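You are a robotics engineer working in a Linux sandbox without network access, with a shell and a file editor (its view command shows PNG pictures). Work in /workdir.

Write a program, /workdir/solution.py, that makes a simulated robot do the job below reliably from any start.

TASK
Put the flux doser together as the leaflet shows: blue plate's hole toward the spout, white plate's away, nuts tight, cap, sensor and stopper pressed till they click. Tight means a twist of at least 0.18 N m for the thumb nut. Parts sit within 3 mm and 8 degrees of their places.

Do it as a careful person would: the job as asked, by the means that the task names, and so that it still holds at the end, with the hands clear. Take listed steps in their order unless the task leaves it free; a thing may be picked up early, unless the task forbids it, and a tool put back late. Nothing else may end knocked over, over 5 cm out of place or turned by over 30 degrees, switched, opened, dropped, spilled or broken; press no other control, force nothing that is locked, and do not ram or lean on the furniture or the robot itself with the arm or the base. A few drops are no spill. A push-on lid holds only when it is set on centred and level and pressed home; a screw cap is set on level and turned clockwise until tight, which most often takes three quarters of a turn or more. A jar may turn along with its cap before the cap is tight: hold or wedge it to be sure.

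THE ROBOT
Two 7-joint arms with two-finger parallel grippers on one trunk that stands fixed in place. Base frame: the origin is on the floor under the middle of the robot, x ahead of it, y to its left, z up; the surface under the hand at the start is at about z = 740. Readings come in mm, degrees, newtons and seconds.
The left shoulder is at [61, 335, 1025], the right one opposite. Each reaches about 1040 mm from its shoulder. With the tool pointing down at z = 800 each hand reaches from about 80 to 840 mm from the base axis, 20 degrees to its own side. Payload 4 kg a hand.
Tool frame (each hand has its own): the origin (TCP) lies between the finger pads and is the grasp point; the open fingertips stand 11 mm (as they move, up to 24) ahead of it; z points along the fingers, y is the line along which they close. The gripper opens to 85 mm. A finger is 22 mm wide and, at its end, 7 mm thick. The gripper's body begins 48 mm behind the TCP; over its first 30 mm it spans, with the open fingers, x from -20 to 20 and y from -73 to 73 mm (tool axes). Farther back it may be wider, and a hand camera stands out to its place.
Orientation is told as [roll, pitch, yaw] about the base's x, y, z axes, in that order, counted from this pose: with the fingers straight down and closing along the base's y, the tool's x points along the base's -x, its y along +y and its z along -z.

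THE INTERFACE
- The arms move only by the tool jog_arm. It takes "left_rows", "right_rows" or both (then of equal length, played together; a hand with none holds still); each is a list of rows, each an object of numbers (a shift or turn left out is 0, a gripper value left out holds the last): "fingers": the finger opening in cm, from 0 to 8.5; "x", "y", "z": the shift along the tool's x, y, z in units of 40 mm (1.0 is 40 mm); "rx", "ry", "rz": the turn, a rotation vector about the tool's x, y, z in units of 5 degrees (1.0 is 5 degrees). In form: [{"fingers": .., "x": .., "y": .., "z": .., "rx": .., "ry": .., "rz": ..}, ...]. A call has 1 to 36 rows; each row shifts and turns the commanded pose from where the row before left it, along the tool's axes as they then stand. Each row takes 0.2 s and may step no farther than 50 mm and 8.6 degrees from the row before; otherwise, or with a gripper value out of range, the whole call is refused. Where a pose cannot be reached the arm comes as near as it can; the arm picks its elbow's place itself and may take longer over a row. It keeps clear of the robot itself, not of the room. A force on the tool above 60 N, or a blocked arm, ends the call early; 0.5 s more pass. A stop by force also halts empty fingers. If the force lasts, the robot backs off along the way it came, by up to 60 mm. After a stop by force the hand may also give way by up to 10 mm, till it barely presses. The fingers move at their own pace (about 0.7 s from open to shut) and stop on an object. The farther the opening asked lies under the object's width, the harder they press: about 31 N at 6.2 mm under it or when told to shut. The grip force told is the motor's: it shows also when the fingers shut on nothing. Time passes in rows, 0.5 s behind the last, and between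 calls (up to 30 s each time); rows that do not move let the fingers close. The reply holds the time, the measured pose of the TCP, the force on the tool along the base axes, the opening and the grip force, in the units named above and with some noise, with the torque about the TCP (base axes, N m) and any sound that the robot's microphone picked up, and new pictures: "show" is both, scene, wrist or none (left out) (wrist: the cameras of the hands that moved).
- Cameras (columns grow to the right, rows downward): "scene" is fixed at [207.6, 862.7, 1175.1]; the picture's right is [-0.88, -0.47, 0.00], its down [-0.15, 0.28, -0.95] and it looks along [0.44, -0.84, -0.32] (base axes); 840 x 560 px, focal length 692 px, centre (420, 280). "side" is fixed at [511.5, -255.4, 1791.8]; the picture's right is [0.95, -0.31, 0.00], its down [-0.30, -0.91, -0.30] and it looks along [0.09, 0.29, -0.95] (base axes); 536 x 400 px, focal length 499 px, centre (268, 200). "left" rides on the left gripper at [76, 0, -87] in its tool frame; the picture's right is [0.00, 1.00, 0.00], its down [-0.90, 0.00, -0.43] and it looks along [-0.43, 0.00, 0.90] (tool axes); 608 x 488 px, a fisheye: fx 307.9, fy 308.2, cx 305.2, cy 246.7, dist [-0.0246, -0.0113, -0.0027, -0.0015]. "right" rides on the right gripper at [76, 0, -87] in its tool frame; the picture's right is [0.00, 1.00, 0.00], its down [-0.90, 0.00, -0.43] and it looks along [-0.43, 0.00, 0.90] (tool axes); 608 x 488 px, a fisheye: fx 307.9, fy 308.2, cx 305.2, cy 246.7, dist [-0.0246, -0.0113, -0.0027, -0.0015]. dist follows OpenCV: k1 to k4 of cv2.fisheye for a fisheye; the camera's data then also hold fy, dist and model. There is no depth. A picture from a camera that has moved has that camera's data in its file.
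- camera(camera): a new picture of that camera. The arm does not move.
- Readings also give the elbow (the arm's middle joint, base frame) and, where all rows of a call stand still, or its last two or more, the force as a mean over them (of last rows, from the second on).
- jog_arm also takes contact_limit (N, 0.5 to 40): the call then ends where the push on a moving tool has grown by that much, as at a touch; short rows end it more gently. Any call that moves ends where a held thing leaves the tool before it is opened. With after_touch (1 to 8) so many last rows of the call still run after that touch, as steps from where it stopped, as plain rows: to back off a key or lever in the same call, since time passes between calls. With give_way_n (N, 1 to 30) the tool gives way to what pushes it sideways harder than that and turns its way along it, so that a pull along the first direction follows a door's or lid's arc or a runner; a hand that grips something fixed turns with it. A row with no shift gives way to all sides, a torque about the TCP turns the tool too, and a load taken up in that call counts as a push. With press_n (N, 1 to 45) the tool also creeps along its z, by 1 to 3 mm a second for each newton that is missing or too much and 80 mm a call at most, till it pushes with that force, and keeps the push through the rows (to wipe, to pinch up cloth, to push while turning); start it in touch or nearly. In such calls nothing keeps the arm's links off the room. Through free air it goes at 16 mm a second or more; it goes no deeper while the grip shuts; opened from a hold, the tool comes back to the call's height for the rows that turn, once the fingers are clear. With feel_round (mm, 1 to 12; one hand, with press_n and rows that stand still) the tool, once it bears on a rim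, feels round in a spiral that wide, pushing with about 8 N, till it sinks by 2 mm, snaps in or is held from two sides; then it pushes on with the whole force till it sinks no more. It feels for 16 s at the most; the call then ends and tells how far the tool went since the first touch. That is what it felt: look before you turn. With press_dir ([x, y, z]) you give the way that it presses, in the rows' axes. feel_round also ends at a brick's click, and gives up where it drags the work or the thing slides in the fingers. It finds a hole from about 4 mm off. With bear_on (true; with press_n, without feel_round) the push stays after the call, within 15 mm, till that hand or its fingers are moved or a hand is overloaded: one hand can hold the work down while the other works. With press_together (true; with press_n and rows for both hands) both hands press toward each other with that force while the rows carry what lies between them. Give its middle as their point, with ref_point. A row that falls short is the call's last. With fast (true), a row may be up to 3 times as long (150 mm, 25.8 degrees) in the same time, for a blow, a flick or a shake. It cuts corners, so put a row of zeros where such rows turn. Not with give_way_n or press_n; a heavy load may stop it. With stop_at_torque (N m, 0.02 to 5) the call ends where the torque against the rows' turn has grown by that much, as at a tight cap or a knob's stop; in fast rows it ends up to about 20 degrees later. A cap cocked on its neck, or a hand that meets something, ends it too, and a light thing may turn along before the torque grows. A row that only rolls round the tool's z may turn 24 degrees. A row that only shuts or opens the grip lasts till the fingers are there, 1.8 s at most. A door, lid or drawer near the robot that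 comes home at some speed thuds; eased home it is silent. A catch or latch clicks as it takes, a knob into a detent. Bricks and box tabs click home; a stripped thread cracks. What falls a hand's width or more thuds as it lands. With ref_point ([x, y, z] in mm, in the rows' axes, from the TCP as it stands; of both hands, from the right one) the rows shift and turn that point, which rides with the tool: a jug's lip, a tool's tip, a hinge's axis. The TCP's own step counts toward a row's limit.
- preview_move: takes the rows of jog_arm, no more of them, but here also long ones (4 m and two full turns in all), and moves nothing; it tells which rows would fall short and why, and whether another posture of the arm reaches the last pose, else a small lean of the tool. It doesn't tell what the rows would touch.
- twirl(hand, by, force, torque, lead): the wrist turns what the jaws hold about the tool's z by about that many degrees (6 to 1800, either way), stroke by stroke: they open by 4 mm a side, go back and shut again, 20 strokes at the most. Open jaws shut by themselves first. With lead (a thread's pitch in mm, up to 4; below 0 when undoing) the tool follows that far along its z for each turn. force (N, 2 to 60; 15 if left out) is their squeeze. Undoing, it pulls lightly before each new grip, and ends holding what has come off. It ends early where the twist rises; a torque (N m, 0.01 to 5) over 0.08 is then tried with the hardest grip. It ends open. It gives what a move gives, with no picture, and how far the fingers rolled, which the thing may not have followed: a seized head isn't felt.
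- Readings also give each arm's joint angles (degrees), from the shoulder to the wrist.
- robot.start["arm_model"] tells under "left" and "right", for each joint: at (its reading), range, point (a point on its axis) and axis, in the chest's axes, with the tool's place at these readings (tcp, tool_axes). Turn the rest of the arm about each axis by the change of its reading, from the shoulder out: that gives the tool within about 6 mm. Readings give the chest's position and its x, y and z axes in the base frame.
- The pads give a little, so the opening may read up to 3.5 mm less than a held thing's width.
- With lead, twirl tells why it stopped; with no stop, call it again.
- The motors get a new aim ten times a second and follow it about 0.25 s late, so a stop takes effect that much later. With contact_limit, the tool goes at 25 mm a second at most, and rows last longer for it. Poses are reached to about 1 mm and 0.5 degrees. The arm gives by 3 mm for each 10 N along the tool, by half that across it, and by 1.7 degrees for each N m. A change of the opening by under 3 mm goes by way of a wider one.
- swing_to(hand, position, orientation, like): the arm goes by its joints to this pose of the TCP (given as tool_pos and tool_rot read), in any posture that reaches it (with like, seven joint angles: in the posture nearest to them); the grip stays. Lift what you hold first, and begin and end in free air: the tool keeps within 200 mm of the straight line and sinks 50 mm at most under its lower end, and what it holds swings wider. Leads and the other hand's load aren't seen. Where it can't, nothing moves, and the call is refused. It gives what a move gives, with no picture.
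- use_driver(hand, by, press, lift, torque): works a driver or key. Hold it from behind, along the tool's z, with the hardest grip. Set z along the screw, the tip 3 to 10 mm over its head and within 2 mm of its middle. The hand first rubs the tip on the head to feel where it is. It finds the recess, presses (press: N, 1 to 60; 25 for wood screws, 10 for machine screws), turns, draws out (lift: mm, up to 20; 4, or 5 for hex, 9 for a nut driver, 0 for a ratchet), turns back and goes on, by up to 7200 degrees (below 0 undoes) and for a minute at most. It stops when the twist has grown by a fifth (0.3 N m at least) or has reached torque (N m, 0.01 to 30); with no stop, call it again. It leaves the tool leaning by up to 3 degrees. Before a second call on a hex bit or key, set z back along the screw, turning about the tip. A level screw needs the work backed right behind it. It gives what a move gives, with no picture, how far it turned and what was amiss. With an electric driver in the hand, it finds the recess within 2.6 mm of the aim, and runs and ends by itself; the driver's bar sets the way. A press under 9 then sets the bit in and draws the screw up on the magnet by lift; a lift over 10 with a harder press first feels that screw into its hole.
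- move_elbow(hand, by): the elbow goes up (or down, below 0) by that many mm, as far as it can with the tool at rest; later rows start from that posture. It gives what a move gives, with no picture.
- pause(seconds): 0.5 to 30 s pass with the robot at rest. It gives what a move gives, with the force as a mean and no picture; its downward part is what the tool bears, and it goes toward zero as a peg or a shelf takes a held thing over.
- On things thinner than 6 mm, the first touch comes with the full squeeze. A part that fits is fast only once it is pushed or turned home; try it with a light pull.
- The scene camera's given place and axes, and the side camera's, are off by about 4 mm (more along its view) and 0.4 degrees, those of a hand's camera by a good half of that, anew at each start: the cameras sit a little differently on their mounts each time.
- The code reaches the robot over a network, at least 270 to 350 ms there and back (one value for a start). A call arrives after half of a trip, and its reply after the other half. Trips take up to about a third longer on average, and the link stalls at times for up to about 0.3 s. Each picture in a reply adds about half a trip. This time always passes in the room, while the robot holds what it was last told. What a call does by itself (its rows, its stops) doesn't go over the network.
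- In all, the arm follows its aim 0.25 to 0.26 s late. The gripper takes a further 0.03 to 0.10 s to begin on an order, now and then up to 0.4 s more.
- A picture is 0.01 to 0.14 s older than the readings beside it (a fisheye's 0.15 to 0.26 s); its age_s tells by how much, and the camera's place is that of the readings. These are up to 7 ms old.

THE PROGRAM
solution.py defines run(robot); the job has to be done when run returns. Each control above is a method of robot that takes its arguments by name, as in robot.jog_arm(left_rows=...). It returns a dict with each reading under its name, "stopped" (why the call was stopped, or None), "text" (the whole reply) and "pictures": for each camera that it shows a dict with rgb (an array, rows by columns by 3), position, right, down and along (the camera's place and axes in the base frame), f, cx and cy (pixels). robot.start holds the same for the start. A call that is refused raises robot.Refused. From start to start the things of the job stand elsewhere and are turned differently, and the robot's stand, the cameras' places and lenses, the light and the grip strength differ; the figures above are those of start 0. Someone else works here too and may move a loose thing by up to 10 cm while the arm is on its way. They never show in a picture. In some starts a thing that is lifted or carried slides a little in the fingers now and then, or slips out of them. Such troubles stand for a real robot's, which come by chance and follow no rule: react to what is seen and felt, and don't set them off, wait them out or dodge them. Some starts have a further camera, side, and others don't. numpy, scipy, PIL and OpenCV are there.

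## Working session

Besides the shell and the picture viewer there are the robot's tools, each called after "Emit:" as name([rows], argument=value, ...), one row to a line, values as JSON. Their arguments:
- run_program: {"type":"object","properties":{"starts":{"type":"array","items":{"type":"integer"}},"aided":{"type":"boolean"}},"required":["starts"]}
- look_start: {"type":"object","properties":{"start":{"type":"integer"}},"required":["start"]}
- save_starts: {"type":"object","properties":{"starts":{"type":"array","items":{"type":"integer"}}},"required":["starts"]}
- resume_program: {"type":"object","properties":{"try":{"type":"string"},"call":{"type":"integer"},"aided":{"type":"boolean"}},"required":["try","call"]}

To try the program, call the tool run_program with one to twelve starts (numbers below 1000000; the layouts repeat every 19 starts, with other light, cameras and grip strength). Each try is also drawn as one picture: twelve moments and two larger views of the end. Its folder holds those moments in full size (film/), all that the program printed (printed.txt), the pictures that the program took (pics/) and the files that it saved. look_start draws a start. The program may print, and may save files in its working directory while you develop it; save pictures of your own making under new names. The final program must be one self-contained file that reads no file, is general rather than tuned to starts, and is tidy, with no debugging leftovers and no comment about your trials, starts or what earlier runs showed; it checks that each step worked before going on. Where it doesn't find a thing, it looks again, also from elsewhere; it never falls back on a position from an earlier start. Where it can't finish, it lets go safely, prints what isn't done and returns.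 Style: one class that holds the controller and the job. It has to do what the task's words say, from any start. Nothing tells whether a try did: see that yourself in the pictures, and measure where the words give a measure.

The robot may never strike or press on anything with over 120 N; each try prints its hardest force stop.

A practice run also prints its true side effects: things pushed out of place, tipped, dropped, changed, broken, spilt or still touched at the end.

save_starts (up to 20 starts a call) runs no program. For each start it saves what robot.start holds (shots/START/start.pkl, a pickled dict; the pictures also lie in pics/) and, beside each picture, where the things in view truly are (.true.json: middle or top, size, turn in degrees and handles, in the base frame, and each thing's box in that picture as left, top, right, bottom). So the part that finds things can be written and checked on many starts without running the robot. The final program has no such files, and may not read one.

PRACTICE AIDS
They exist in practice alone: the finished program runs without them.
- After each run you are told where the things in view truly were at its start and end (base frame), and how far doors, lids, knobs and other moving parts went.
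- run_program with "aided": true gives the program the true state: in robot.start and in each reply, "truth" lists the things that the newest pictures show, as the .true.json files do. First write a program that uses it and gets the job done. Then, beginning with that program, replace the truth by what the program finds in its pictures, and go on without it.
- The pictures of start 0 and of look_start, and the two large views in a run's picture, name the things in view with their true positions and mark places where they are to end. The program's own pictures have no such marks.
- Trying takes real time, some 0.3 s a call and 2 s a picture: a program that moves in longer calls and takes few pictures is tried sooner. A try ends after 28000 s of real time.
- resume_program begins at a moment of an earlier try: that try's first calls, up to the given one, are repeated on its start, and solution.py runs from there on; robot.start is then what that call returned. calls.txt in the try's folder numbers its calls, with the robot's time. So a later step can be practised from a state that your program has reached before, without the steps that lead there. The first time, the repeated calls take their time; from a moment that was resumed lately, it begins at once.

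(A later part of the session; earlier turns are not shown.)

```bash
cd /workdir && cat src/g_job.py src/z_run.py; cat x6.py; cat dev.py
```

```text
    # ---- Looking around ----

    def sweep(self, hand):
        """Pictures of this hand's half of the table; after a trouble they are taken from elsewhere."""
        self.use(hand)
        views, side, shift = [], SIDES[hand], 25 * (self.troubles % 3)
        for x, y, z, lean in SURVEY:
            station = pose_of((x - shift, side * (y + shift), z), (0, 0, side * 35))
            self.travel(hand, station @ pose_of(turn=(0, -lean, 0)) @ DOWN, 85)
            views.append(self.look(hand))
        self.grey[hand] = np.median([self.table_colour(view) for view in views], 0)
        return views

    def look_from(self, hand, place, twist, aside, height):
        """A picture of a place on the table, taken with this twist of the wrist."""
        self.use(hand)
        outward = heading(self.wrist_offset(hand, pose_of(place[:3, 3]) @ DOWN))
        tool = pose_of((*place[:2, 3], TABLE + height), (0, 0, outward + SIDES[hand] * twist)) @ pose_of((aside, 0, 0))
        tool = self.within_reach(hand, tool @ DOWN)
        lift = max(0, self.flying_level(tool, self.obstacles()) - tool[2, 3])
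        self.travel(hand, raised(tool, lift), None if self.held else 85)
        return self.look(hand)

    def looks_around(self, place):
        """Pictures of a place from two sides, one by one."""
        hand = self.held.hand if self.held else self.nearer_hand(place)
        for twist in (90, 270):
            yield self.look_from(hand, place, twist + 30 * (self.troubles % 3 - 1), 0, 225)

    def looks_at_drive(self, hand):
        return [self.look_from(hand, self.drive, twist, aside, 215)
                for twist, aside in ((40, 0), (125, 30), (215, 60), (305, 0))]

    def calibrate(self, hand, views):
        """Finds how the hand's camera sits on its mount, by adding views of the drive to these."""
        views += self.looks_at_drive(hand)
        near = [view for view in views if view.hand == hand and length(view.camera[:2, 3] - self.drive[:2, 3]) < 260]
        self.drive, share = self.fit(PARTS['drive'].solids, near, self.drive, (5, 5, 0, 0, 0, 3), (8, 6, 4, 2.5, 1.5),
                                     calibrate=True)
        if share < LIKELY:
            self.mount[hand] = np.eye(4)
            raise RuntimeError('the drive does not look the same from all sides')

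    def survey(self):
        """Finds the drive, the parts and what else is on the table."""
        self.drive, self.loose = None, {}
        for hand in SIDES:
            self.swing_home(hand)
        views = self.sweep('left') + self.sweep('right')
        charts = self.locate(['drive', 'white plate'], views, *TABLE_GRID, least=0.2)
        if 'drive' not in self.loose:
            raise RuntimeError('the drive is nowhere to be seen')
        self.drive = self.loose.pop('drive')
        self.map_clutter(charts[10], *TABLE_GRID)
        for hand in ('right', 'left'):
            self.calibrate(hand, views)
        self.drive = self.examine('drive', views, self.drive)[0]
        self.map_clutter(self.locate(list(PARTS)[1:], views, *TABLE_GRID)[10], *TABLE_GRID)
        return True

    def search(self, name):
        """Looks for a part around the places where it has been, then all over the table and the drive."""
        fallen = self.handled or self.troubles > 1
        at_drive = fallen and any(map(self.is_at_drive, self.trail))
        views = self.looks_at_drive(self.nearer_hand(self.drive)) if at_drive else []
        views += [view for place in self.trail if length(place[:2, 3] - self.drive[:2, 3]) > 50
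                  for view in self.looks_around(place)]
        found = [self.detect_on_table(name, fallen, views, *grid_around(place)) for place in self.trail]
        if at_drive:
            found.append(self.detect_at_drive(name, views))
        if best_of(found)[1] < (SURE if len(self.decoys) > 1 else FAIR):
            views += self.sweep('left') + self.sweep('right')
            found.append(self.detect_on_table(name, True, views, *TABLE_GRID))
        if best_of(found)[1] < FAIR and not at_drive:
            found.append(self.detect_at_drive(name, views + self.looks_at_drive(self.nearer_hand(self.drive))))
        pose, score = best_of(found)
        if score < LIKELY:
            raise LookupError(f'the {name} is nowhere to be seen')
        self.loose[name] = pose

    def track_drive(self, view, screens=()):
        """Corrects the pose of the drive, which slides easily; returns False if the picture shows it gone."""
        solids = self.assembly()
        match = self.match_edges(view, solids, self.drive, 3, screens)
        if match is None or len(match[0]) < 100:
            return bool(screens)
        best = self.fit(solids, [view], self.drive, (1, 1, 0, 0, 0, 0.5), (3, 2, 1.5), screens=screens)
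        if best[1] < 0.52:
            guesses = [shift @ self.drive for shift in around(5)] + [self.drive @ spin(yaw) for yaw in (-3, 0, 3)]
            pose, share = best_of([self.fit(solids, [view], guess, (4, 4, 0, 0, 0, 3), (8, 6, 4, 2.5, 1.5),
                                            screens=screens) for guess in guesses])
            best = best_of([best, (pose, share - 0.04)])
        if best[1] > 0.4:
            self.drive = best[0]
        return best[1] > 0.4

    def find_drive(self):
        """Looks for the drive where it was and around there; returns the picture that showed it."""
        views, last = [], self.drive
        for view in self.looks_around(last):
            views.append(view)
            if self.track_drive(view):
                return view
        self.locate(['drive'], views, *grid_around(last))
        if 'drive' not in self.loose:
            raise RuntimeError('the drive is nowhere to be seen')
        found = self.loose.pop('drive')
        self.drive = found if found[:, 0] @ last[:, 0] > 0 else found @ spin(180)
        return views[-1]

    def seat_score(self, name, view):
        """How well a picture shows the part on its seat; a nut may still stand higher."""
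        part = PARTS[name]
        poses = [raised(self.seat_of(name), height) for height in ((1, 3, 6) if part.fastening == 'screw' else (0,))]
        return max(self.fit(part.solids, [view], pose, (1, 1, 0.5, 0, 0, 2), (3, 2, 1.5))[1] for pose in poses)

    # ---- Handling a part ----

    def inspect(self, name, grasp, opening):
        """Takes a close look at a part from above its grasp; returns its pose."""
        self.use(grasp.hand)
        self.travel(grasp.hand, raised(grasp.pose @ grasp.grip, 65), opening)
        view = self.look(grasp.hand)
        pose, score = self.examine(name, [view], grasp.pose, 4)
        # Which side is up shows only from aside; the camera of a leaning hand looks straight down.
        if self.troubles and 180 in resting_tilts(name) and not is_lying(pose) and abs(view.tool[2, 0]) < 0.3:
            other, other_score = self.examine(name, [view], pose @ pose_of((0, 0, height_of(name)), (0, 180, 0)), 4)
            pose, score = best_of([(pose, score), (other, other_score + 0.025 * other[2, 2])])
        self.trail = [self.loose.pop(name)]
        if score < LIKELY:
            self.decoys.append(grasp.pose)
            raise RuntimeError(f'the {name} is not where it was')
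        if length(turn_of(inverse(grasp.pose) @ pose)) > 20 or length(pose[:3, 3] - grasp.pose[:3, 3]) > 12:
            self.loose[name] = pose
            raise RuntimeError(f'the {name} lies differently than it seemed')
        return pose

    def drag(self, name, grasp):
        """Drags a part over the table under the closed fingertips; it has to be found anew there."""
        hand = grasp.hand
        tool = self.inspect(name, grasp, 0) @ grasp.grip
        self.handled = True
        if not self.follow(hand, [raised(tool, 20), raised(tool, -18)], 6, contact_limit=3):
            raise RuntimeError(f'the fingertips missed the {name}')
        self.follow(hand, [grasp.place @ inverse(grasp.pose) @ self.tool[hand]], 7, press_n=6)
        self.trail = [grasp.place]
        self.let_go(hand, self.tool[hand][2, 3] + 50)

    def pick(self, name, grasp):
        """Grips a part, and draws it off the drive if it lies there."""
        hand = grasp.hand
        pose = self.inspect(name, grasp, grasp.width + 18)
        tool = pose @ grasp.grip
        self.follow(hand, [self.within_reach(hand, raised(tool, 45)), tool], 10, contact_limit=5)
        self.misgrips.append(tool)
        if self.tool[hand][2, 3] > tool[2, 3] + 3:
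            raise RuntimeError(f'something is in the way at the {name}')
        self.jog(hand, [{'fingers': 0}])
        if abs(self.opening[hand] - grasp.width) > 4:
            raise RuntimeError(f'the fingers missed the {name}')
        self.misgrips.pop()
        held = inverse(self.tool[hand]) @ pose
        held[1, 3] = inverse(grasp.grip)[1, 3]
        self.held = Held(name, hand, held, self.opening[hand], grasp.seat, pose if grasp.place is None else grasp.place)
        self.handled = True
        if self.is_at_drive(pose) and not is_standing(pose):
            if self.go_to_level(hand, self.flying_level(tool, self.known_points()), step=12, contact_limit=10):
                raise RuntimeError(f'the {name} is caught on the drive')

    def measure_held(self, view):
        """Finds how the held part sits between the fingers; it may have slid, tipped or turned there."""
        part, pose = PARTS[self.held.name], view.tool @ self.held.pose
        turn = 3 if part.symmetry else 0
        best = self.fit(part.solids, [view], pose, (2, 0.5, 0.3, 0, 0, turn), (4, 2.5, 1.5), view.tool)
        if best[1] < 0.62:
            pads = view.tool @ pose_of((0, 0, self.fingertip(self.held.width) - 4))
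            guesses = [pads @ pose_of((x, 0, z), (0, tip, 0)) @ inverse(pads) @ pose for x, z, tip in
                       ((0, 0, 0), (0, 4, 0), (0, 8, 0), (4, 2, 0), (-4, 2, 0), (0, 2, 10), (0, 2, -10))]
            guesses += [pose @ spin(yaw) for yaw in (-9, 9) if turn]
            pose, share = best_of([self.fit(part.solids, [view], guess, (3, 0.5, 3, 0.3, 5, turn), (8, 4, 2.5, 1.5),
                                            view.tool) for guess in guesses])
            best = best_of([best, (pose, share - 0.18)])
        self.held = self.held._replace(pose=inverse(view.tool) @ best[0])

    def let_go(self, hand, level):
        """Opens the fingers a little and draws the hand up."""
        self.held = None
        self.go_to_level(hand, max(level, self.tool[hand][2, 3] + 25), step=30, opening=self.opening[hand] + 10)

    def set_down(self):
        """Stands the held part on its place on the table; after a trouble it has to be found anew there."""
        name, hand, place = self.held.name, self.held.hand, self.held.place
        self.travel(hand, raised(place @ inverse(self.held.pose), 30))
        self.measure_held(self.look(hand))
        tool = place @ inverse(self.held.pose)
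        self.follow(hand, [raised(tool, 15), raised(tool, -6)], 4, contact_limit=3)
        self.trail = [place]
        if not self.troubles or is_lying(place):
            self.loose[name] = place
        self.let_go(hand, self.tool[hand][2, 3] + 65)

    def aim(self):
        """Brings the held part over its seat; returns the tool's pose for the part to be home."""
        part, hand = PARTS[self.held.name], self.held.hand
        self.travel(hand, raised(self.drive @ self.held.seat @ inverse(self.held.pose), part.entry + 16))
        view = self.look(hand)
        self.measure_held(view)
        if not self.track_drive(view, [(part.solids, view.tool @ self.held.pose)]) and self.troubles < 2:
            raise RuntimeError('the drive is not where it was')
        return self.drive @ self.held.seat @ inverse(self.held.pose)

    def lower(self, home, stop):
        """Lowers the held part, feeling it past every rim that it catches on, till it is within stop of home."""
        hand, entry = self.held.hand, PARTS[self.held.name].entry
        path = [self.within_reach(hand, raised(home, entry + 6)), raised(home, entry + 2), raised(home, -4)]
        for _ in range(4):
            before = self.tool[hand][2, 3]
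            self.follow(hand, path, 5, contact_limit=7)
            if self.tool[hand][2, 3] - home[2, 3] > stop:
                self.jog(hand, [{}] * 3, press_n=10, feel_round=3)
            if self.tool[hand][2, 3] - home[2, 3] <= stop:
                return
            if len(path) == 1 and self.tool[hand][2, 3] > before - 2:
                break
            path = [pose_of((*self.tool[hand][:2, 3], home[2, 3] - 4), turn_of(home))]
        raise RuntimeError(f'the {self.held.name} does not go in')

    def press_till_click(self):
        forces = [16, 24, 32]
        while not re.search('heard:.*(snap|click)', self.heard):
            if not forces:
                raise RuntimeError(f'the {self.held.name} did not click')
            self.jog(self.held.hand, [{}] * 5, press_n=forces.pop(0))

    def mount_held(self):
        """Puts the held part on its seat and makes it fast."""
        name, hand = self.held.name, self.held.hand
        part = PARTS[name]
        home = self.aim()
        self.heard = ''
        if part.fastening == 'slide':
            # The fingers don't fit into the white plate's ring; the shaft guides the part the last bit.
            self.lower(raised(home, 9), 0)
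        else:
            self.lower(home, {'rest': 3, 'click': 5, 'screw': 9}[part.fastening])
        if part.fastening == 'click':
            self.press_till_click()
        self.held = None
        self.trail.append(self.drive)
        if part.fastening == 'screw':
            self.run_down(name, hand)
        self.let_go(hand, TABLE + 210)
        view = self.look(hand)
        self.track_drive(view, [(part.solids, self.seat_of(name))])
        if self.seat_score(name, view) < 0.2:
            raise RuntimeError(f'the {name} does not show on its seat')

    def is_seated(self, name, pose):
        """Whether a part in this pose is as good as mounted; a nut only has to be on its stud."""
        part, miss = PARTS[name], inverse(self.seat_of(name)) @ pose
        askew = wrap(heading(miss[:, 0]), part.symmetry) if part.symmetry else 0
        return (part.fastening != 'click' and length(miss[:2, 3]) < 2.5 and tilt_of(miss) < 4 and abs(askew) < 5
                and miss[2, 3] < (8 if part.fastening == 'screw' else 2.5))

    def install(self, name):
        """Takes a part to its seat or, if no hand can, to a better spot; returns whether it is mounted."""
        if name not in self.loose:
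            self.search(name)
        pose = self.loose[name]
        if self.is_seated(name, pose):
            del self.loose[name]
        else:
            grasp = self.plan(name, pose) or self.plan_relay(name, pose) or self.plan_drag(name, pose)
            if grasp is None:
                self.trail = [self.loose.pop(name)]
                self.decoys += self.trail
                raise RuntimeError(f'the {name} cannot be gripped where it lies')
< truncated lines 279-308 >
...        before = heading(self.tool[hand][:, 0])
            stroke = [{'z': lead / 40, 'rz': step / 5}] * count
            self.jog(hand, [centring, {'fingers': 2.3}, *stroke], stop_at_torque=0.22)
            to_go -= THREAD_PITCH * (wrap(before - heading(self.tool[hand][:, 0]) - 160) + 160) / 360
            if to_go < 2 * lead:
                return

    def turn_nut(self, name, by):
        """Turns a nut on its stud till it is tight, or back by so many degrees; returns how far it went."""
        hand = self.nearer_hand(self.drive)
        self.use(hand)
        outward = heading(self.wrist_offset(hand, self.seat_of(name) @ DOWN))
        self.travel(hand, pose_of(carry(self.seat_of(name), (0, 0, 65)), (0, 0, outward + 180)) @ DOWN, 38)
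        self.track_drive(self.look(hand))
        stance = self.nut_stance(name, hand, 1)
        self.follow(hand, [raised(stance, 25), stance], 10, contact_limit=6)
        if self.tool[hand][2, 3] > stance[2, 3] + 4:
            raise RuntimeError(f'the fingers do not get round the {name}')
        rolled = 0
        for _ in range(4):
            text = self.read(self.robot.twirl(hand=hand, by=by, torque=TIGHT if by > 0 else 2 * TIGHT,
                                              lead=THREAD_PITCH * np.sign(by)))['text']
            self.reset_goal(hand)
            rolled += sum(abs(float(angle)) for angle in re.findall(r'rolled: (-?[\d.]+)', text))
            slipped = re.search(r'at about ([\d.]+) N', text)
            if by < 0 or 'torque asked for' in text or slipped and float(slipped.group(1)) > 0.22:
                self.let_go(hand, TABLE + 225)
                return rolled
        raise RuntimeError(f'the {name} does not get tight')

    def holder_tilt(self, hand):
        """By how many degrees the holder's end under the first nut lies lower than the other."""
        view = self.look(hand)
        self.track_drive(view)
        seat, nuts = self.seat_of('holder'), [(NUT.solids, self.seat_of(name)) for name in NUTS]
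        pose, _ = best_of([self.fit(PARTS['holder'].solids, [view], seat @ pose_of((0, 0, abs(tilt) / 2), (0, tilt, 0)),
                                    (1, 1, 1, 0.3, 2, 0.5), (4, 2.5, 1.5), screens=nuts) for tilt in (-3, 0, 3)])
        return turn_of(inverse(seat) @ pose)[1]

    def tighten_nuts(self):
        """Tightens the nuts in turn; the holder rocks on the barrel, so neither may run ahead."""
        order = NUTS[::-1]
        for _ in range(3):
            for turn, name in enumerate(order * 2):
                if self.turn_nut(name, 900) < 45 and turn:
                    break
            tilt = self.holder_tilt(self.active)
            if abs(tilt) < 1.1:
                return True
            order = NUTS[::-1] if tilt > 0 else NUTS
            self.turn_nut(order[1], -(12 * np.radians(abs(tilt)) + 0.6) / THREAD_PITCH * 360)
        raise RuntimeError('the holder does not come level')

    # ---- The job ----

    def recover(self):
        """Frees the working hand after a trouble, letting go of what is stuck, and looks after the drive."""
        hand = self.active
        at_drive = self.drive is not None and length(self.tool[hand][:2, 3] - self.drive[:2, 3]) < 70
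        level = max(self.tool[hand][2, 3], TABLE + (225 if at_drive else 95))
        if not self.held or self.go_to_level(hand, level, step=15, contact_limit=10):
            self.trail += [self.tool[hand]] if self.held else []
            self.let_go(hand, level)
        self.use(hand)
        if self.held:
            self.set_down()
        if self.drive is not None:
            self.find_drive()

    def persist(self, step, attempts):
        """Repeats a step, clearing up after each trouble, till it tells that it is done; returns whether it is."""
        self.trail, self.decoys, self.misgrips = [], [], []
        self.troubles, self.handled, troubled = 0, False, False
        while attempts > 0:
            attempts -= 1
            try:
                if troubled:
                    troubled = False
                    self.recover()
                if step():
                    return True
            except (RuntimeError, LookupError, ValueError, self.robot.Refused) as trouble:
                print(f'Trouble: {trouble}.')
                attempts -= 4 * isinstance(trouble, LookupError)
                self.troubles, troubled = self.troubles + 1, True
        return False

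    def withdraw(self):
        """Puts back what is still held and takes both hands clear."""
        if self.held:
            self.set_down()
        self.let_go(self.active, TABLE)
        for hand in SIDES:
            self.park(hand)
        return True

    def assemble(self):
        steps = [('finding the drive', self.survey, 4)]
        for name in list(PARTS)[1:]:
            steps.append((f'mounting the {name}', partial(self.install, name), 15))
            if name == NUTS[-1]:
                steps.append(('tightening the nuts', self.tighten_nuts, 3))
        while steps and self.persist(*steps[0][1:]):
            steps.pop(0)
        self.persist(self.withdraw, 4)
        print(f'Not done: {", ".join(step[0] for step in steps)}.' if steps else 'The flux doser is assembled.')


def run(robot):
    Assembler(robot).assemble()
class Stress(Dev):
    def forget(s, name, place):
        s.loose.pop(name, None); s.trail = [place]; s.handled = True
    def lay(s, name):
        for g in s.pick_options(name, s.loose[name], s.turning_grips(name, 0, 90))[:4]:
            place = s.free_place(name, g, 90)
            if place is not None:
                log('######## lay', name); s.pick(name, g._replace(place=place)); s.set_down(); s.forget(name, place)
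                raise RuntimeError('test: laid the ' + name)
        log('######## cannot lay', name)
    def heap(s, name):
        g = s.plan(name, s.loose[name])
        if g is None: return
        others = [(k, p) for k, p in s.loose.items() if k not in (name, 'sensor', 'barrel') and not s.is_at_drive(p)
                  and 380 < length(s.wrist_offset(g.hand, pose_of(p[:3, 3]) @ DOWN)[:2]) < 660 and p[0, 3] < 720]
        if not others: return
        k, p = others[s.rng.integers(len(others))]
        log('######## heap', name, 'on', k); s.pick(name, g)
        tool = s.tool[g.hand].copy(); tool[:3, 3] = (*(p[:2, 3] + s.rng.normal(0, 18, 2)), TABLE + 100)
        s.travel(g.hand, tool); s.let_go(g.hand, TABLE + 150); s.forget(name, tool)
        raise RuntimeError('test: heaped the ' + name)
    def crowd(s, name):
        for g in s.pick_options(name, s.loose[name], s.grips(name))[:2]:
            points = s.obstacles(name)
            for _ in range(20):
                spot = s.drive @ pose_of((s.rng.uniform(-45, 45), s.rng.uniform(78, 100), 0))
                if length(np.vstack([points, s.clutter])[:, :2] - spot[:2, 3]).min() < 22: continue
                cost, place = s.best_stance(g.hand, g.grip, g.width + 18, s.variants(name, spot), points, 60)
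                if cost < 15:
                    log('######## crowd', name); s.pick(name, g._replace(place=place)); s.set_down(); return True
        return True
    def install(s, name):
        if name in s.todo and name in s.loose:
            s.todo.remove(name)
            s.lay(name) if name in TUMBLES else s.heap(name)
        return Dev.install(s, name)
    def persist(s, step, attempts=5):
        if getattr(step, 'args', ()) == ('holder',): Dev.persist(s, partial(s.crowd, str(s.rng.choice(['stopper', 'sensor']))), 1)
        return Dev.persist(s, step, attempts)
def run(robot):
    Spy.cap = 1750
    A = Stress(Spy(robot)); A.rng = np.random.default_rng(int(robot.start['left_tool_pos'][0] * 10 + robot.start['right_tool_pos'][2] * 1000))
    A.todo = ['stirrer', str(A.rng.choice(['blue plate', 'housing', 'white plate', 'holder']))] + ['barrel'] * int(A.rng.random() < .5)
    try: A.assemble()
    except Timeout: print('timeout')
    except Exception: traceback.print_exc(file=sys.stdout)


# ======== development harness ========
import pickle, os, time as _time, traceback, sys
np.set_printoptions(suppress=True, precision=2, linewidth=200)
LOG = open('log.txt', 'w')
def log(*a): _print(*a, file=LOG, flush=True)
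_print = print
def print(*a, **k):
    if 'file' not in k: log('!!', *a)
    e = sys.exc_info()[1]
    if e is not None and type(e) not in (RuntimeError, LookupError): log(traceback.format_exc())
    _print(*a, **k)
def p6(T): return np.r_[T[:3, 3], turn_of(T)]
def t6(T): return np.r_[T[:3, 3], Rotation.from_matrix((T @ DOWN)[:3, :3]).as_euler('xyz', degrees=True)]
class Timeout(Exception): pass
class Spy:
    cap = 1450
    def __init__(s, robot, n=0): s.r = robot; s.start = robot.start; s.Refused = robot.Refused; s.n = n; s.last = None; s.told = 0
    def __getattr__(s, k):
        f = getattr(s.r, k)
        def g(**a):
            r = f(**a); s.n += 1; s.last = r
            if r.get('time', 0) > s.cap: raise Timeout()
            h = a.get('hand') or a.get('camera') or ('left' if 'left_rows' in a else 'right')
            b = {x: (len(v) if x.endswith('rows') else v) for x, v in a.items() if x not in ('hand', 'like', 'position', 'orientation')}
            known = [l for l in r.get('text', '').split('\n') if l.strip() and not l.startswith(('left_', 'right_', 'time', 'chest', 'left joints', 'right joints', 'truth', 'stops so'))]
            txt = ' | '.join(known)
            if 'the force on the tool changed by as much' in txt: txt = txt.split('stopped in')[0] + 'TOUCH ' + txt.split('stopped in row ')[1][:2]
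            if h + '_tool_pos' in r and k != 'camera':
                F = np.array(r[h + '_contact_force'])
                log('#%d' % s.n, int(r['time']), k[:3], h[0], *['%s=%s' % (x[-4:], v) for x, v in b.items()], *r[h + '_tool_pos'], '/', *r[h + '_tool_rot'], *(['F', *F, 'T', *r[h + '_wrist_torque']] if length(F) > 2.5 else []), 'w%s' % r[h + '_width'], *(['q', *[int(q) for q in r[h + '_joint angles']]] if max(map(abs, r[h + '_tool_rot'][:2])) > 34 or abs(r[h + '_joint angles'][2]) > 65 or abs(r[h + '_joint angles'][4]) > 120 or r[h + '_joint angles'][5] < 0 else []), txt[:500])
            elif k != 'camera': log('#%d' % s.n, k, h, txt)
            return r
        return g
class Dev(Assembler):
    quiet = False
    def look(s, hand):
        v = Assembler.look(s, hand)
        pickle.dump((tuple(v), s.mount, s.grey, s.drive, s.built, s.held and tuple(s.held), s.loose), open('v%03d.pkl' % s.robot.n, 'wb'))
        s.truth = s.robot.last.get('truth') or []
        if s.truth: pickle.dump(s.truth, open('t%03d.pkl' % s.robot.n, 'wb'))
        return v
    def true_of(s, name, pose):
        key = {'blue plate': 'outlet', 'white plate': 'inlet', 'wheel': 'pocket', 'first nut': 'nut', 'second nut': 'nut'}.get(name, name)
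        mid = carry(pose, (0, 15.5 * (name == 'holder'), height_of(name) / 2 + .5))
        c = [t for t in getattr(s, 'truth', []) if key in t['name']]
        if not c: return 'no truth'
        t = min(c, key=lambda t: length(t['centre'] - mid))
        return 'TRUE %s off %s tilt %s' % (name, np.round(t['centre'] - mid, 1), t.get('tilt'))
    def measure_held(s, view):
        p = s.held.pose; s.fits = []; Assembler.measure_held(s, view); d = s.held.pose @ inverse(p)
        log('   held@%d' % s.robot.n, 'moved', (s.held.pose - p)[:3, 3], turn_of(d), 'shares', s.fits[0], max(s.fits), s.true_of(s.held.name, view.tool @ s.held.pose), 'own tilt %.1f' % tilt_of(view.tool @ s.held.pose))
    def track_drive(s, view, screens=()):
        p = s.drive; s.fits = []; r = Assembler.track_drive(s, view, screens)
        log('   drive@%d' % s.robot.n, r, (s.drive - p)[:2, 3], '%.2f' % turn_of(inverse(p) @ s.drive)[2], 'shares', s.fits[:1], max(s.fits, default=None), s.true_of('drive', s.drive)[10:26]); return r
    def seat_score(s, name, view):
        r = Assembler.seat_score(s, name, view); log('   seated@%d %.2f col %.2f' % (s.robot.n, r, s.colour_share(name, [view], s.seat_of(name))), s.true_of(name, s.seat_of(name))); return r
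    def holder_tilt(s, hand):
        r = Assembler.holder_tilt(s, hand); log('   holder tilt %.2f' % r, *[s.true_of(n, s.seat_of(n)) for n in ('holder',) + NUTS]); return r
    def fit(s, solids, views, pose, *a, **k):
        r = Assembler.fit(s, solids, views, pose, *a, **k); s.fits = getattr(s, 'fits', [])[-50:] + [round(r[1], 2)]
        if k.get('calibrate'): log('   calibrated', round(r[1], 2), p6(s.mount[views[0].hand]))
        return r
    def examine(s, kind, views, pose, scatter=0):
        r = Assembler.examine(s, kind, views, pose, scatter)
        if scatter and len(views) == 1: log('   close@%d' % s.robot.n, (r[0] - pose)[:2, 3], '%.1f score %.2f' % (turn_of(r[0] @ inverse(pose))[2], r[1]), s.true_of(kind, r[0]))
        return r
    def detect(s, name, tilt, views, *a):
        r = Assembler.detect(s, name, tilt, views, *a)
        if s.drive is not None or r[1] < .5: log('   detect@%d' % s.robot.n, name, tilt, '%.2f' % r[1], *([] if r[0] is None else [r[0][:2, 3], s.true_of(name, r[0])]))
        return r
    def detect_faint(s, name, *a):
        r = Assembler.detect_faint(s, name, *a)
        log('   detect@%d' % s.robot.n, name, 'faint %.2f' % r[1], *([] if r[0] is None else [r[0][:2, 3], s.true_of(name, r[0])]))
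        return r
    def detect_leaning(s, name, *a):
        r = Assembler.detect_leaning(s, name, *a)
        log('   stray@%d' % s.robot.n, name, '%.2f' % r[1], *([] if r[0] is None else [carry(inverse(s.drive), r[0][:3, 3]).round(), 'tilt %d' % tilt_of(r[0]), s.true_of(name, r[0])]))
        return r
    def drag(s, name, g):
        log('== drag', name, round(g.cost, 1), g.hand, 'at', g.pose[:3, 3], 'tilt %d' % tilt_of(g.pose), 'to', g.place[:3, 3]); return Assembler.drag(s, name, g)
    def pick(s, name, g):
        log('== pick', name, round(g.cost, 1), g.hand, t6(g.grip), 'at', g.pose[:3, 3], 'tilt %d' % tilt_of(g.pose), *([] if g.place is None else ['to', g.place[:3, 3], 'tilt %d' % tilt_of(g.place)])); return Assembler.pick(s, name, g)
    def update_goal(s, hand, rows):
        r = Assembler.update_goal(s, hand, rows)
        if not r: log('   FELL SHORT', t6(s.goal[hand]))
        return r
    def aim(s):
        home = Assembler.aim(s); log('   home', t6(home)); return home
    def persist(s, step, attempts=5):
        t = _time.process_time(); r = Assembler.persist(s, step, attempts)
        tag = step.args[-1] if hasattr(step, 'args') else step.__name__
        pickle.dump({k: v for k, v in s.__dict__.items() if k not in ('robot', 'held', 'heard', 'rng')}, open('state_%d.pkl' % s.robot.n, 'wb')); log('CHECKPOINT', tag, r, s.robot.n, 'cpu %d' % (_time.process_time() - t))
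        return r
def make(robot, resume=None):
    A = Dev(Spy(robot, int(resume.split('_')[-1][:-4]) if resume else 0))
    if resume:
        A.__dict__.update(pickle.load(open(resume, 'rb'))); A.read(robot.start)
        for h in SIDES: A.reset_goal(h)
    return A
```

```bash
cd /workdir && sed -n 270,315p src/g_job.py; cat off.py; cat lg.py; cat t52.py; cat t57.py; cat t43.py; ls runs | tail -15
```

```text
        pose = self.loose[name]
        if self.is_seated(name, pose):
            del self.loose[name]
        else:
            grasp = self.plan(name, pose) or self.plan_relay(name, pose) or self.plan_drag(name, pose)
            if grasp is None:
                self.trail = [self.loose.pop(name)]
                self.decoys += self.trail
                raise RuntimeError(f'the {name} cannot be gripped where it lies')
            if not grasp.width:
                self.drag(name, grasp)
                return False
            self.pick(name, grasp)
            if grasp.seat is None:
                self.set_down()
                return False
            self.mount_held()
        self.built.append(name)
        return True

    # ---- The nuts ----

    def nut_stance(self, name, hand, height):
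        """The tool's pose for turning a nut that stands this high over its seat."""
        grip = self.grips(name)[0][0]
        position = carry(self.seat_of(name), grip[:3, 3] + (0, 0, height))
        return pose_of(position, (0, 0, self.attitude(hand, self.goal[hand])[1])) @ DOWN

    def run_down(self, name, hand):
        """Runs a nut down its stud in long strokes of the wrist, till it is about to touch the holder."""
        step, to_go = 23.5, FREE_THREAD
        lead = THREAD_PITCH * step / 360
        self.follow(hand, [self.nut_stance(name, hand, to_go)], opening=36)
        for _ in range(11):
            back = int((160 + SIDES[hand] * self.joints[hand][6]) / step)
            self.jog(hand, [{'fingers': 3.6}] + [{'rz': -step / 5}] * back)
            count = min(round(to_go / lead), int((160 - SIDES[hand] * self.joints[hand][6]) / step))
            centring = row_between(self.goal[hand], self.nut_stance(name, hand, 0.6 + to_go))
            before = heading(self.tool[hand][:, 0])
            stroke = [{'z': lead / 40, 'rz': step / 5}] * count
            self.jog(hand, [centring, {'fingers': 2.3}, *stroke], stop_at_torque=0.22)
            to_go -= THREAD_PITCH * (wrap(before - heading(self.tool[hand][:, 0]) - 160) + 160) / 360
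            if to_go < 2 * lead:
                return

    def turn_nut(self, name, by):
from tools import *
import time
def build(parts='abcdefg'):
    return ''.join(open(f).read() for f in sorted(glob.glob('/workdir/src/*.py')) if f.split('/')[-1][0] in parts)
exec(build())
R0=np.diag([-1.,1,-1])
def toolpose(p,r):
    T=np.eye(4);T[:3,:3]=Rotation.from_euler('xyz',r,degrees=True).as_matrix()@R0;T[:3,3]=p;return T
class Stub:
    def __init__(s,n=0): s.start=load(n%19)
NAMES={'doser drive':'drive','outlet plate':'blue plate','pocket wheel':'wheel','wheel housing':'housing','inlet plate':'white plate','stirrer':'stirrer','shaft cap':'cap','barrel':'barrel','bottle holder':'holder','thumb nut':'first nut','dust stopper':'stopper','level sensor':'sensor'}
def tpose(t):
    T=pose_of((*t['centre'][:2],740),(0,0,t['yaw']))
    return T@pose_of((0,-15.5,0)) if t['name']=='bottle holder' else T
def setup(n):
    A=Assembler(Stub(n)); shots,T=data(n)
    V=[(tag,A.view_of(h,pic,toolpose(p,r),85)) for tag,h,pic,p,r in shots]
    for h in SIDES: A.grey[h]=np.median([A.table_colour(v) for t,v in V if v.hand==h],0)
    P={}
    for t in T:
        if t['name'] in NAMES:
            l=P.setdefault(NAMES[t['name']],[])
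            if all(length(q[:2,3]-tpose(t)[:2,3])>5 for q in l): l.append(tpose(t))
    return A,V,P
def overlay(A,v,solids,pose,zoom=4,size=None,g=.7,step=None):
    eye=A.eye(v)[:3,3]
    L,D=A.outline(solids,carry(inverse(pose),eye),step or 2.*length(eye-pose[:3,3])/308); P=carry(pose,L); k=A.in_sight(v,P); px=A.project(v,P)
    c=(px.min(0)+px.max(0))/2
    size=size or 400
    if zoom is None: zoom=size/((px.max(0)-px.min(0)).max()+20)
    M=np.array([[zoom,0,size/2-zoom*c[0]],[0,zoom,size/2-zoom*c[1]]])
    im=gam(cv2.warpAffine(v.image,M,(size,size),flags=cv2.INTER_CUBIC),g).copy()
    for p,kk in zip(px,k):
        q=(M@np.r_[p,1]); cv2.circle(im,(int(q[0]*16+8),int(q[1]*16+8)),12,(255,0,255) if kk else (0,255,255),-1,cv2.LINE_AA,4)
    return im
def calibrated(n):
    A,V,P=setup(n)
    for h in ('left','right'):
        vs=[v for t,v in V if v.hand==h and (t=='drive' or length(v.camera[:2,3]-P['drive'][0][:2,3])<260)]
        if vs: A.fit(PARTS['drive'].solids,vs,P['drive'][0],(5,5,.5,0,0,3),(8,6,4,2.5,1.5),calibrate=True)
    return A,V,P
def vload(run,n):
    d=glob.glob(f'/workdir/runs/{run:03d}_*')[0] if isinstance(run,int) else run
    v,mount,grey,drive,built,held,loose=pickle.load(open(f'{d}/v{n:03d}.pkl','rb'))
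    A=Assembler(Stub(0));A.mount,A.grey,A.drive,A.built,A.loose=mount,grey,drive,built,loose
    A.held=held and Held(*(held+(None,None))[:6])
    return A,View(*v)
import sys,re,glob
d=glob.glob('/workdir/runs/%03d_start%s'%(int(sys.argv[1]),sys.argv[2]))[0]
a,b=(int(sys.argv[3]),int(sys.argv[4])) if len(sys.argv)>4 else (0,9999)
n=0
for l in open(d+'/log.txt'):
    m=re.match(r'#(\d+)|   \w+@(\d+)',l)
    if m: n=int(m.group(1) or m.group(2))
    if a<=n<=b: print(re.sub(r'\s+',' ',l.rstrip()).replace('; the commanded pose is now the measured one','').replace('the left tool went since the first touch','went').replace('the right tool went since the first touch','went')[:200])
from t49 import *
import sys
def full(c):
    A,V,ns,t=case(*c); d=f'runs/{c[4]:03d}_start{c[0]}'
    s=pickle.load(open(sorted(glob.glob(d+'/state_*.pkl'),key=lambda f:int(f.split('_')[-1][:-4]))[0],'rb')); A.clutter,A.leaflet=s['clutter'],s['leaflet']
    A.loose.pop(c[2],None)
    return A,V,ns,t
def spots(A,name,V,xs,ys):
    colours,tensor,seen=A.chart(V,15,xs,ys,A.screens(name))
    grid=np.stack(np.broadcast_arrays(xs[:,None],ys[None]),-1)
    known=np.vstack([A.obstacles(name),A.clutter])[:,:2]
    bare=(cKDTree(known).query(grid,distance_upper_bound=30)[0]>8)&seen
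    lg=np.log(colours+1e-3); odd=np.minimum(np.abs(lg-cv2.GaussianBlur(lg,(0,0),10)).max(2),.25)*bare
    odd=odd.astype(np.float32); merit=cv2.GaussianBlur(odd,(0,0),5)-cv2.GaussianBlur(odd,(0,0),14)
    peaks=np.argwhere((merit==cv2.dilate(merit,np.ones((15,15))))&bare)
    peaks=sorted(peaks,key=lambda p:-merit[tuple(p)])
    return [(grid[tuple(p)],merit[tuple(p)]) for p in peaks],colours,odd,merit
if __name__=='__main__':
  ims=[]
  for c in ((105,151,'stirrer',168,18),(107,141,'stirrer',158,18),(112,178,'barrel',195,18),(103,209,'holder',232,18)):
    A,V,ns,t=full(c); g=grid_around(pose_of(t['centre']+np.array([40,-30,0])))
    S,col,odd,merit=spots(A,c[2],V,*g)
    print(c,[(int(length(p-t['centre'][:2])),round(float(m),3)) for p,m in S[:8]])
    for im in (np.clip(col*128,0,255),np.dstack([odd*1000]*3),np.dstack([np.clip(merit*3000,0,255)]*3)): ims.append(cv2.resize(im.astype(np.uint8),None,fx=1.5,fy=1.5))
  cv2.imwrite('o.png',tile(ims,6)[...,::-1])
from t52 import *
from t48 import desc
C=[(c,t) for c,t in pickle.load(open('/tmp/cases.pkl','rb')) if t['centre'][2]>700]
for c,t in C[int(sys.argv[1])::2]:
    A,V,ns,t=full(c); name=c[2]; g=grid_around(pose_of(t['centre']+np.array([40,-30,0]))); t0=time.time()
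    loc=carry(inverse(A.drive),t['centre'])
    if loc[2]>45: continue
    dl=A.detect_leaning; L=[]
    def leaning(*a):
        r=dl(*a); L.append('lean %.2f'%r[1]+('' if r[0] is None else ' e%d'%length(carry(r[0],(0,15.5*(name=='holder'),height_of(name)/2))-t['centre']))); return r
    A.detect_leaning=leaning
    p,s=A.detect_on_table(name,True,V,*g)
    e=99 if p is None else length(carry(p,(0,15.5*(name=='holder'),height_of(name)/2))-t['centre'])
    if L or e>4: print(c,loc.round(),'tilt',t.get('tilt'),'=> %.2f e%d'%(s,e),p is not None and int(tilt_of(p)),L,'%.0fs'%(time.time()-t0),desc(A,name,p)[1] if e<6 else '',flush=True)
from off import *
import sys,os
d=glob.glob('runs/%03d_start%s'%(int(sys.argv[1]),sys.argv[2]))[0]; ims=[]
for n in map(int,sys.argv[3:]):
    A,v=vload(d,n); im=gam(v.image,.7).copy(); cv2.putText(im,str(n),(5,25),0,.8,(255,0,0),2); ims.append(im)
cv2.imwrite('o.png',tile(ims,3)[...,::-1])
019_start120
019_start121
019_start122
019_start123
019_start124
020_start125
020_start126
020_start127
020_start128
020_start129
020_start130
020_start131
020_start132
020_start133
020_start134
```

```bash
cd /workdir && python3 lg.py 20 134 85 200 | grep -v '^#' | head -120
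```

```text
 drive@87 True [-0.33 0.6 ] -0.28 shares [0.67] 0.67 off [-1. -0.4
 seated@87 0.63 col 0.82 TRUE housing off [-1. -1.4 -0.2] tilt 0
CHECKPOINT housing True 87 cpu 1
== pick white plate 1.8 left [ 0. 0. 22. 0. 0. 0.] at [701.8 110.19 740. ] tilt 0
 close@91 [-0.13 0.16] 0.0 score 0.87 TRUE white plate off [-0.7 -0.4 0. ] tilt 0
!! Trouble: test: heaped the white plate.
 drive@99 True [0.01 0.24] 0.28 shares [0.61] 0.61 off [-1. -0.7
 detect@104 white plate 0 0.61 [653.37 214.48] TRUE white plate off [-1.4 -0.5 8. ] tilt 19
== pick white plate 12.6 left [ 0. 0. 22. 0. 0. 0.] at [653.37 214.48 740. ] tilt 0
 close@106 [ 0.23 -1.37] -0.2 score 0.51 TRUE white plate off [-1.6 0.9 8. ] tilt 19
 held@110 moved [-0.19 0.05 0.06] [-0. -0. -0.05] shares 0.31 0.34 TRUE white plate off [ 0.4 -1.5 9.8] tilt 21 own tilt 0.1
 drive@110 True [ 0.42 -0.35] -0.24 shares [0.74] 0.74 off [-1.5 -0.3
 home [ 492.35 -132.94 845.96 -0. 0.2 59.32]
!! Trouble: the white plate does not go in.
 held@118 moved [-0.04 0.13 -0.12] [ 0. -0. 0.06] shares 0.26 0.36 TRUE white plate off [-1.3 0.9 9.2] tilt 21 own tilt 0.1
 drive@123 True [-0.27 -0.17] -0.11 shares [0.6] 0.6 off [-1.2 -0.2
 detect@128 white plate 0 0.55 [654.56 214.47] TRUE white plate off [-1.6 -0.5 9. ] tilt 21
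== pick white plate 10.2 left [ 0. 0. 22. 0. 0. 0.] at [654.56 214.47 740. ] tilt 0
 close@131 [-0.27 -1. ] 0.1 score 0.42 TRUE white plate off [-1.3 0.5 9. ] tilt 21
 held@135 moved [-0.11 0.22 0.06] [-0. 0. 0.41] shares 0.32 0.36 TRUE white plate off [ 0.5 -1.2 8.8] tilt 21 own tilt 0.1
 drive@135 True [0.13 0.05] -0.05 shares [0.77] 0.77 off [-1.3 -0.2
 home [ 492.03 -133.71 846.86 0. 0. 59.93]
!! Trouble: the white plate does not go in.
 held@143 moved [0.14 0.19 0.02] [-0. -0. 1.35] shares 0.29 0.36 TRUE white plate off [-1.8 1.1 9.7] tilt 21 own tilt 0.1
 drive@148 True [-0.17 0.31] 0.18 shares [0.59] 0.59 off [-1.1 -0.5
 detect@153 white plate 0 0.56 [654.88 214.15] TRUE white plate off [-1.9 -0.2 9. ] tilt 20
== pick white plate 9.6 left [ 0. 0. 22. 0. 0. 0.] at [654.88 214.15 740. ] tilt 0
 close@155 [-0.26 -1.6 ] 0.2 score 0.43 TRUE white plate off [-1.6 1.4 9. ] tilt 20
 held@159 moved [-0.15 0.01 -0.04] [-0. 0. 1.09] shares 0.29 0.34 TRUE white plate off [ 0.7 -1.7 8.9] tilt 22 own tilt 0.1
 drive@159 True [ 0.12 -0.13] -0.04 shares [0.76] 0.76 off [-1.3 -0.4
 home [ 492.09 -132.95 845.66 0. 0. 60.67]
!! Trouble: the white plate does not go in.
 held@167 moved [-0.05 -0.03 0.06] [ 0. 0. -0.22] shares 0.26 0.32 TRUE white plate off [-1. 1.1 11.8] tilt 28 own tilt 0.1
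 drive@172 True [-0.29 0.18] 0.37 shares [0.61] 0.61 off [-1. -0.6
 detect@177 white plate 0 0.63 [656.01 213.96] TRUE white plate off [-2. 0. 9.] tilt 20
== pick white plate 7.4 left [ 0. 0. 22. 0. 0. 0.] at [656.01 213.96 740. ] tilt 0
 close@180 [ 0.1 -0.95] 0.1 score 0.46 TRUE white plate off [-2.1 1. 9. ] tilt 20
 held@184 moved [0.2 0.07 0.01] [0. 0. 0.05] shares 0.32 0.36 TRUE white plate off [ 0.5 -1.7 9.2] tilt 21 own tilt 0.3
 drive@184 True [ 0.33 -0.58] -0.21 shares [0.76] 0.76 off [-1.3 0.
 home [ 492.78 -132.34 845.41 0. 0. 59.64]
!! Trouble: the white plate does not go in.
 held@196 moved [ 0.08 0.04 -0.01] [-0. 0. 0.57] shares 0.12 0.19 TRUE white plate off [-0.3 1. 2.7] tilt 89 own tilt 0.2
```

```bash
cd /workdir && python3 lg.py 20 131 185 400 | grep -v '^#' | head -120
```

```text
 drive@195 True [ 0.45 -0.39] -0.03 shares [0.51] 0.51 off [-1. 0.5
 seated@195 0.65 col 0.78 TRUE first nut off [-0.6 -0.2 0.6] tilt 0
CHECKPOINT first nut True 195 cpu 5
== pick second nut 0.1 right [ 0. 0. 28.7 0. 0. 0. ] at [ 452.27 -209.56 740. ] tilt 0
 close@199 [ 3.5 -4.11] 0.0 score 0.27 TRUE second nut off [-0.8 -4.3 2.6] tilt 47
!! Trouble: the second nut is not where it was.
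 drive@202 True [-0.64 -0.19] 0.28 shares [0.66] 0.66 off [-0.4 0.7
 detect@206 second nut 0 0.52 [ 453.68 -218.24] TRUE second nut off [1.3 0.2 2.6] tilt 47
== pick second nut 0.1 right [ 0. 0. 28.7 0. 0. 0. ] at [ 453.68 -218.24 740. ] tilt 0
 close@208 [4.62 0.98] 0.0 score 0.36 TRUE second nut off [-3.3 -0.7 2.6] tilt 47
 close@208 [-5.12 -0.96] 0.0 score 0.31 TRUE second nut off [1.8 0.2 3.6] tilt 47
 held@212 moved [0.46 0.05 0.01] [ 0. -0. 0.] shares 0.17 0.29 TRUE second nut off [-2.7 -2.6 3.1] tilt 47 own tilt 0.3
 drive@212 True [ 0. -0.02] -0.31 shares [0.67] 0.67 off [-0.4 0.7
 home [ 576.93 13.81 931.2 -0.1 0. -139.95]
 drive@233 True [-0.31 0.36] 0.05 shares [0.69] 0.69 off [-0. 0.4
 seated@233 0.14 col 0.01 TRUE second nut off [-30.4 -84.9 0.6] tilt 0
!! Trouble: the second nut does not show on its seat.
 drive@236 True [ 0.34 -0.13] 0.04 shares [0.73] 0.73 off [-0.4 0.5
 detect@248 second nut 0 0.21 [606.81 -97.43] TRUE second nut off [-59.8 27.4 163.6] tilt 0
 detect@248 second nut 47 0.26 [ 601.26 -110.94] TRUE second nut off [-50.5 36.1 160.4] tilt 0
 detect@248 second nut 90 0.32 [ 591.71 -101.95] TRUE second nut off [-52.7 34.4 159.1] tilt 0
 detect@248 second nut 180 0.20 [ 537.42 -112.12] TRUE second nut off [ 9.6 42.1 164.6] tilt 0
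 stray@248 second nut 0.25 [137. 46. 15.] tilt 43 TRUE second nut off [ -7.5 98.6 150.5] tilt 0
 detect@248 second nut 0 0.29 [ 716.1 -202.51] TRUE second nut off [-169.1 132.5 163.6] tilt 0
 detect@248 second nut 47 0.23 [ 554.63 -149.08] TRUE second nut off [ -3.6 74.5 160.4] tilt 0
 detect@248 second nut 90 0.34 [ 591.3 -103.21] TRUE second nut off [-52.3 35.8 159.1] tilt 0
 detect@248 second nut 180 0.19 [ 537.3 -112.1] TRUE second nut off [ 9.7 42.1 164.6] tilt 0
 stray@248 second nut 0.25 [130. 33. 10.] tilt 55 TRUE second nut off [ -5.7 97.3 157. ] tilt 0
 stray@248 second nut 0.34 [45. 67. 26.] tilt 95 TRUE second nut off [-55.7 19.4 146.9] tilt 0
 detect@276 second nut 0 0.41 [377.86 203.82] TRUE second nut off [2.1 3.2 4.6] tilt 90
 detect@276 second nut 47 0.41 [382.12 211.33] TRUE second nut off [0.7 1.1 1.4] tilt 90
 detect@276 second nut 90 0.31 [485.77 598.09] TRUE second nut off [-114.2 -391.1 0.1] tilt 90
 detect@276 second nut 180 0.38 [379.71 206.09] TRUE second nut off [0.3 0.9 5.6] tilt 90
 stray@276 second nut 0.37 [-159. -250. 3.] tilt 25 TRUE second nut off [1.1 2.4 2.5] tilt 90
== pick second nut 0.1 right [ 0. 0. 28.7 0. 0. 0. ] at [377.86 203.82 740. ] tilt 0
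 close@278 [ 0.24 -0.54] -0.0 score 0.43 TRUE second nut off [1.9 3.7 4.6] tilt 90
 close@278 [-0.56 -2.24] -0.0 score 0.35 TRUE second nut off [2.5 6. 5.6] tilt 90
 held@282 moved [-0.45 0.18 -0.08] [ 0. -0. -0.] shares 0.38 0.42 TRUE second nut off [2.7 3. 5.3] tilt 90 own tilt 0.1
 drive@282 True [-0.43 -0.02] -0.16 shares [0.66] 0.66 off [0. 0.5 1.
 home [ 579.16 16.4 931.82 0. 0. -140.02]
 drive@305 True [ 0.4 -0.28] 0.28 shares [0.65] 0.65 off [-0.4 0.8
 seated@305 0.14 col 0.00 TRUE second nut off [-30.6 -84.5 0.6] tilt 0
!! Trouble: the second nut does not show on its seat.
 drive@308 True [0.34 0.22] 0.32 shares [0.71] 0.71 off [-0.7 0.6
 detect@322 second nut 0 0.19 [192.26 154.94] TRUE second nut off [307.7 327.1 4.6] tilt 90
 detect@322 second nut 47 0.08 [220.4 152.38] TRUE second nut off [ 332.7 -222.5 160.4] tilt 0
 detect@322 second nut 90 0.05 [224.96 117.42] TRUE second nut off [ 330.4 -187.5 159.1] tilt 0
 detect@322 second nut 180 0.00
 stray@322 second nut 0.28 [ 59. -351. 31.] tilt 138 TRUE second nut off [ 329. -104. 147.7] tilt 0
 detect@322 second nut 0 0.31 [ 716.19 -202.17] TRUE second nut off [-169.2 132.2 163.6] tilt 0
 detect@322 second nut 47 0.21 [ 690.57 -147.42] TRUE second nut off [-149.5 79.2 160.4] tilt 0
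 detect@322 second nut 90 0.09 [ 557.64 -167.51] TRUE second nut off [-19. 97.4 159.1] tilt 0
 detect@322 second nut 180 0.06 [ 695.53 -123.64] TRUE second nut off [-148.5 53.6 164.6] tilt 0
 stray@322 second nut 0.23 [126. 32. 2.] tilt 72 TRUE second nut off [-11.4 89.8 167.2] tilt 0
 stray@322 second nut 0.32 [ 62. 97. 162.] tilt 2 TRUE second nut off [-87.1 48.6 1.7] tilt 0
 detect@347 second nut 0 0.35 [615.47 502.21] TRUE second nut off [-115.5 -20.2 4.6] tilt 90
 detect@347 second nut 47 0.00
 detect@347 second nut 90 0.31 [487.07 626.58] TRUE second nut off [ 4.5 -145.1 0.1] tilt 90
 detect@347 second nut 180 0.15 [ 772.2 -198.42] TRUE second nut off [-225.2 128.4 164.6] tilt 0
 stray@347 second nut 0.23 [135. 30. 13.] tilt 57 TRUE second nut off [ -5.1 97.6 154.8] tilt 0
!! Trouble: the second nut is nowhere to be seen.
 drive@350 True [ 0.03 -0.37] -0.05 shares [0.64] 0.64 off [-0.7 1.
 detect@363 second nut 0 0.16 [192.39 103.87] TRUE second nut off [ 354.6 -173.9 163.6] tilt 0
 detect@363 second nut 47 0.16 [216.54 152.48] TRUE second nut off [ 336.5 -223.4 160.4] tilt 0
 detect@363 second nut 90 0.15 [202.77 144.67] TRUE second nut off [ 344.1 -223.1 159.1] tilt 0
 detect@363 second nut 180 0.03 [210.24 149.3 ] TRUE second nut off [ 336.8 -219.3 164.6] tilt 0
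 stray@363 second nut 0.23 [-100. -428. 19.] tilt 123 TRUE second nut off [300. 272.1 -1.1] tilt 90
 detect@363 second nut 0 0.35 [ 715.63 -202.14] TRUE second nut off [-168.6 132.1 163.6] tilt 0
 detect@363 second nut 47 0.27 [ 691.39 -147.6 ] TRUE second nut off [-150.5 77.6 160.4] tilt 0
 detect@363 second nut 90 0.02 [492.04 -16.49] TRUE second nut off [ 46.9 -51.1 159.1] tilt 0
 detect@363 second nut 180 0.13 [ 600.4 -108.07] TRUE second nut off [-53.4 38.1 164.6] tilt 0
 stray@363 second nut 0.22 [128. 29. 19.] tilt 96 TRUE second nut off [ -6.5 94.1 154. ] tilt 0
 stray@363 second nut 0.33 [-44. 70. 7.] tilt 97 TRUE second nut off [-88.6 -62.4 165.7] tilt 0
 detect@389 second nut 0 0.35 [526.96 511.91] TRUE second nut off [-27. -29.9 4.6] tilt 90
 detect@389 second nut 47 0.19 [ 213.05 -196.08] TRUE second nut off [340.1 126. 160.4] tilt 0
 detect@389 second nut 90 0.28 [718.4 623.79] TRUE second nut off [-219.5 -150.1 0.1] tilt 90
 detect@389 second nut 180 0.00
 stray@389 second nut 0.15 [133. 30. 15.] tilt 95 TRUE second nut off [ -6.4 98.2 158.1] tilt 0
!! Trouble: the second nut is nowhere to be seen.
 drive@392 True [-0.2 0.06] 0.11 shares [0.65] 0.65 off [-0.5 0.9
```

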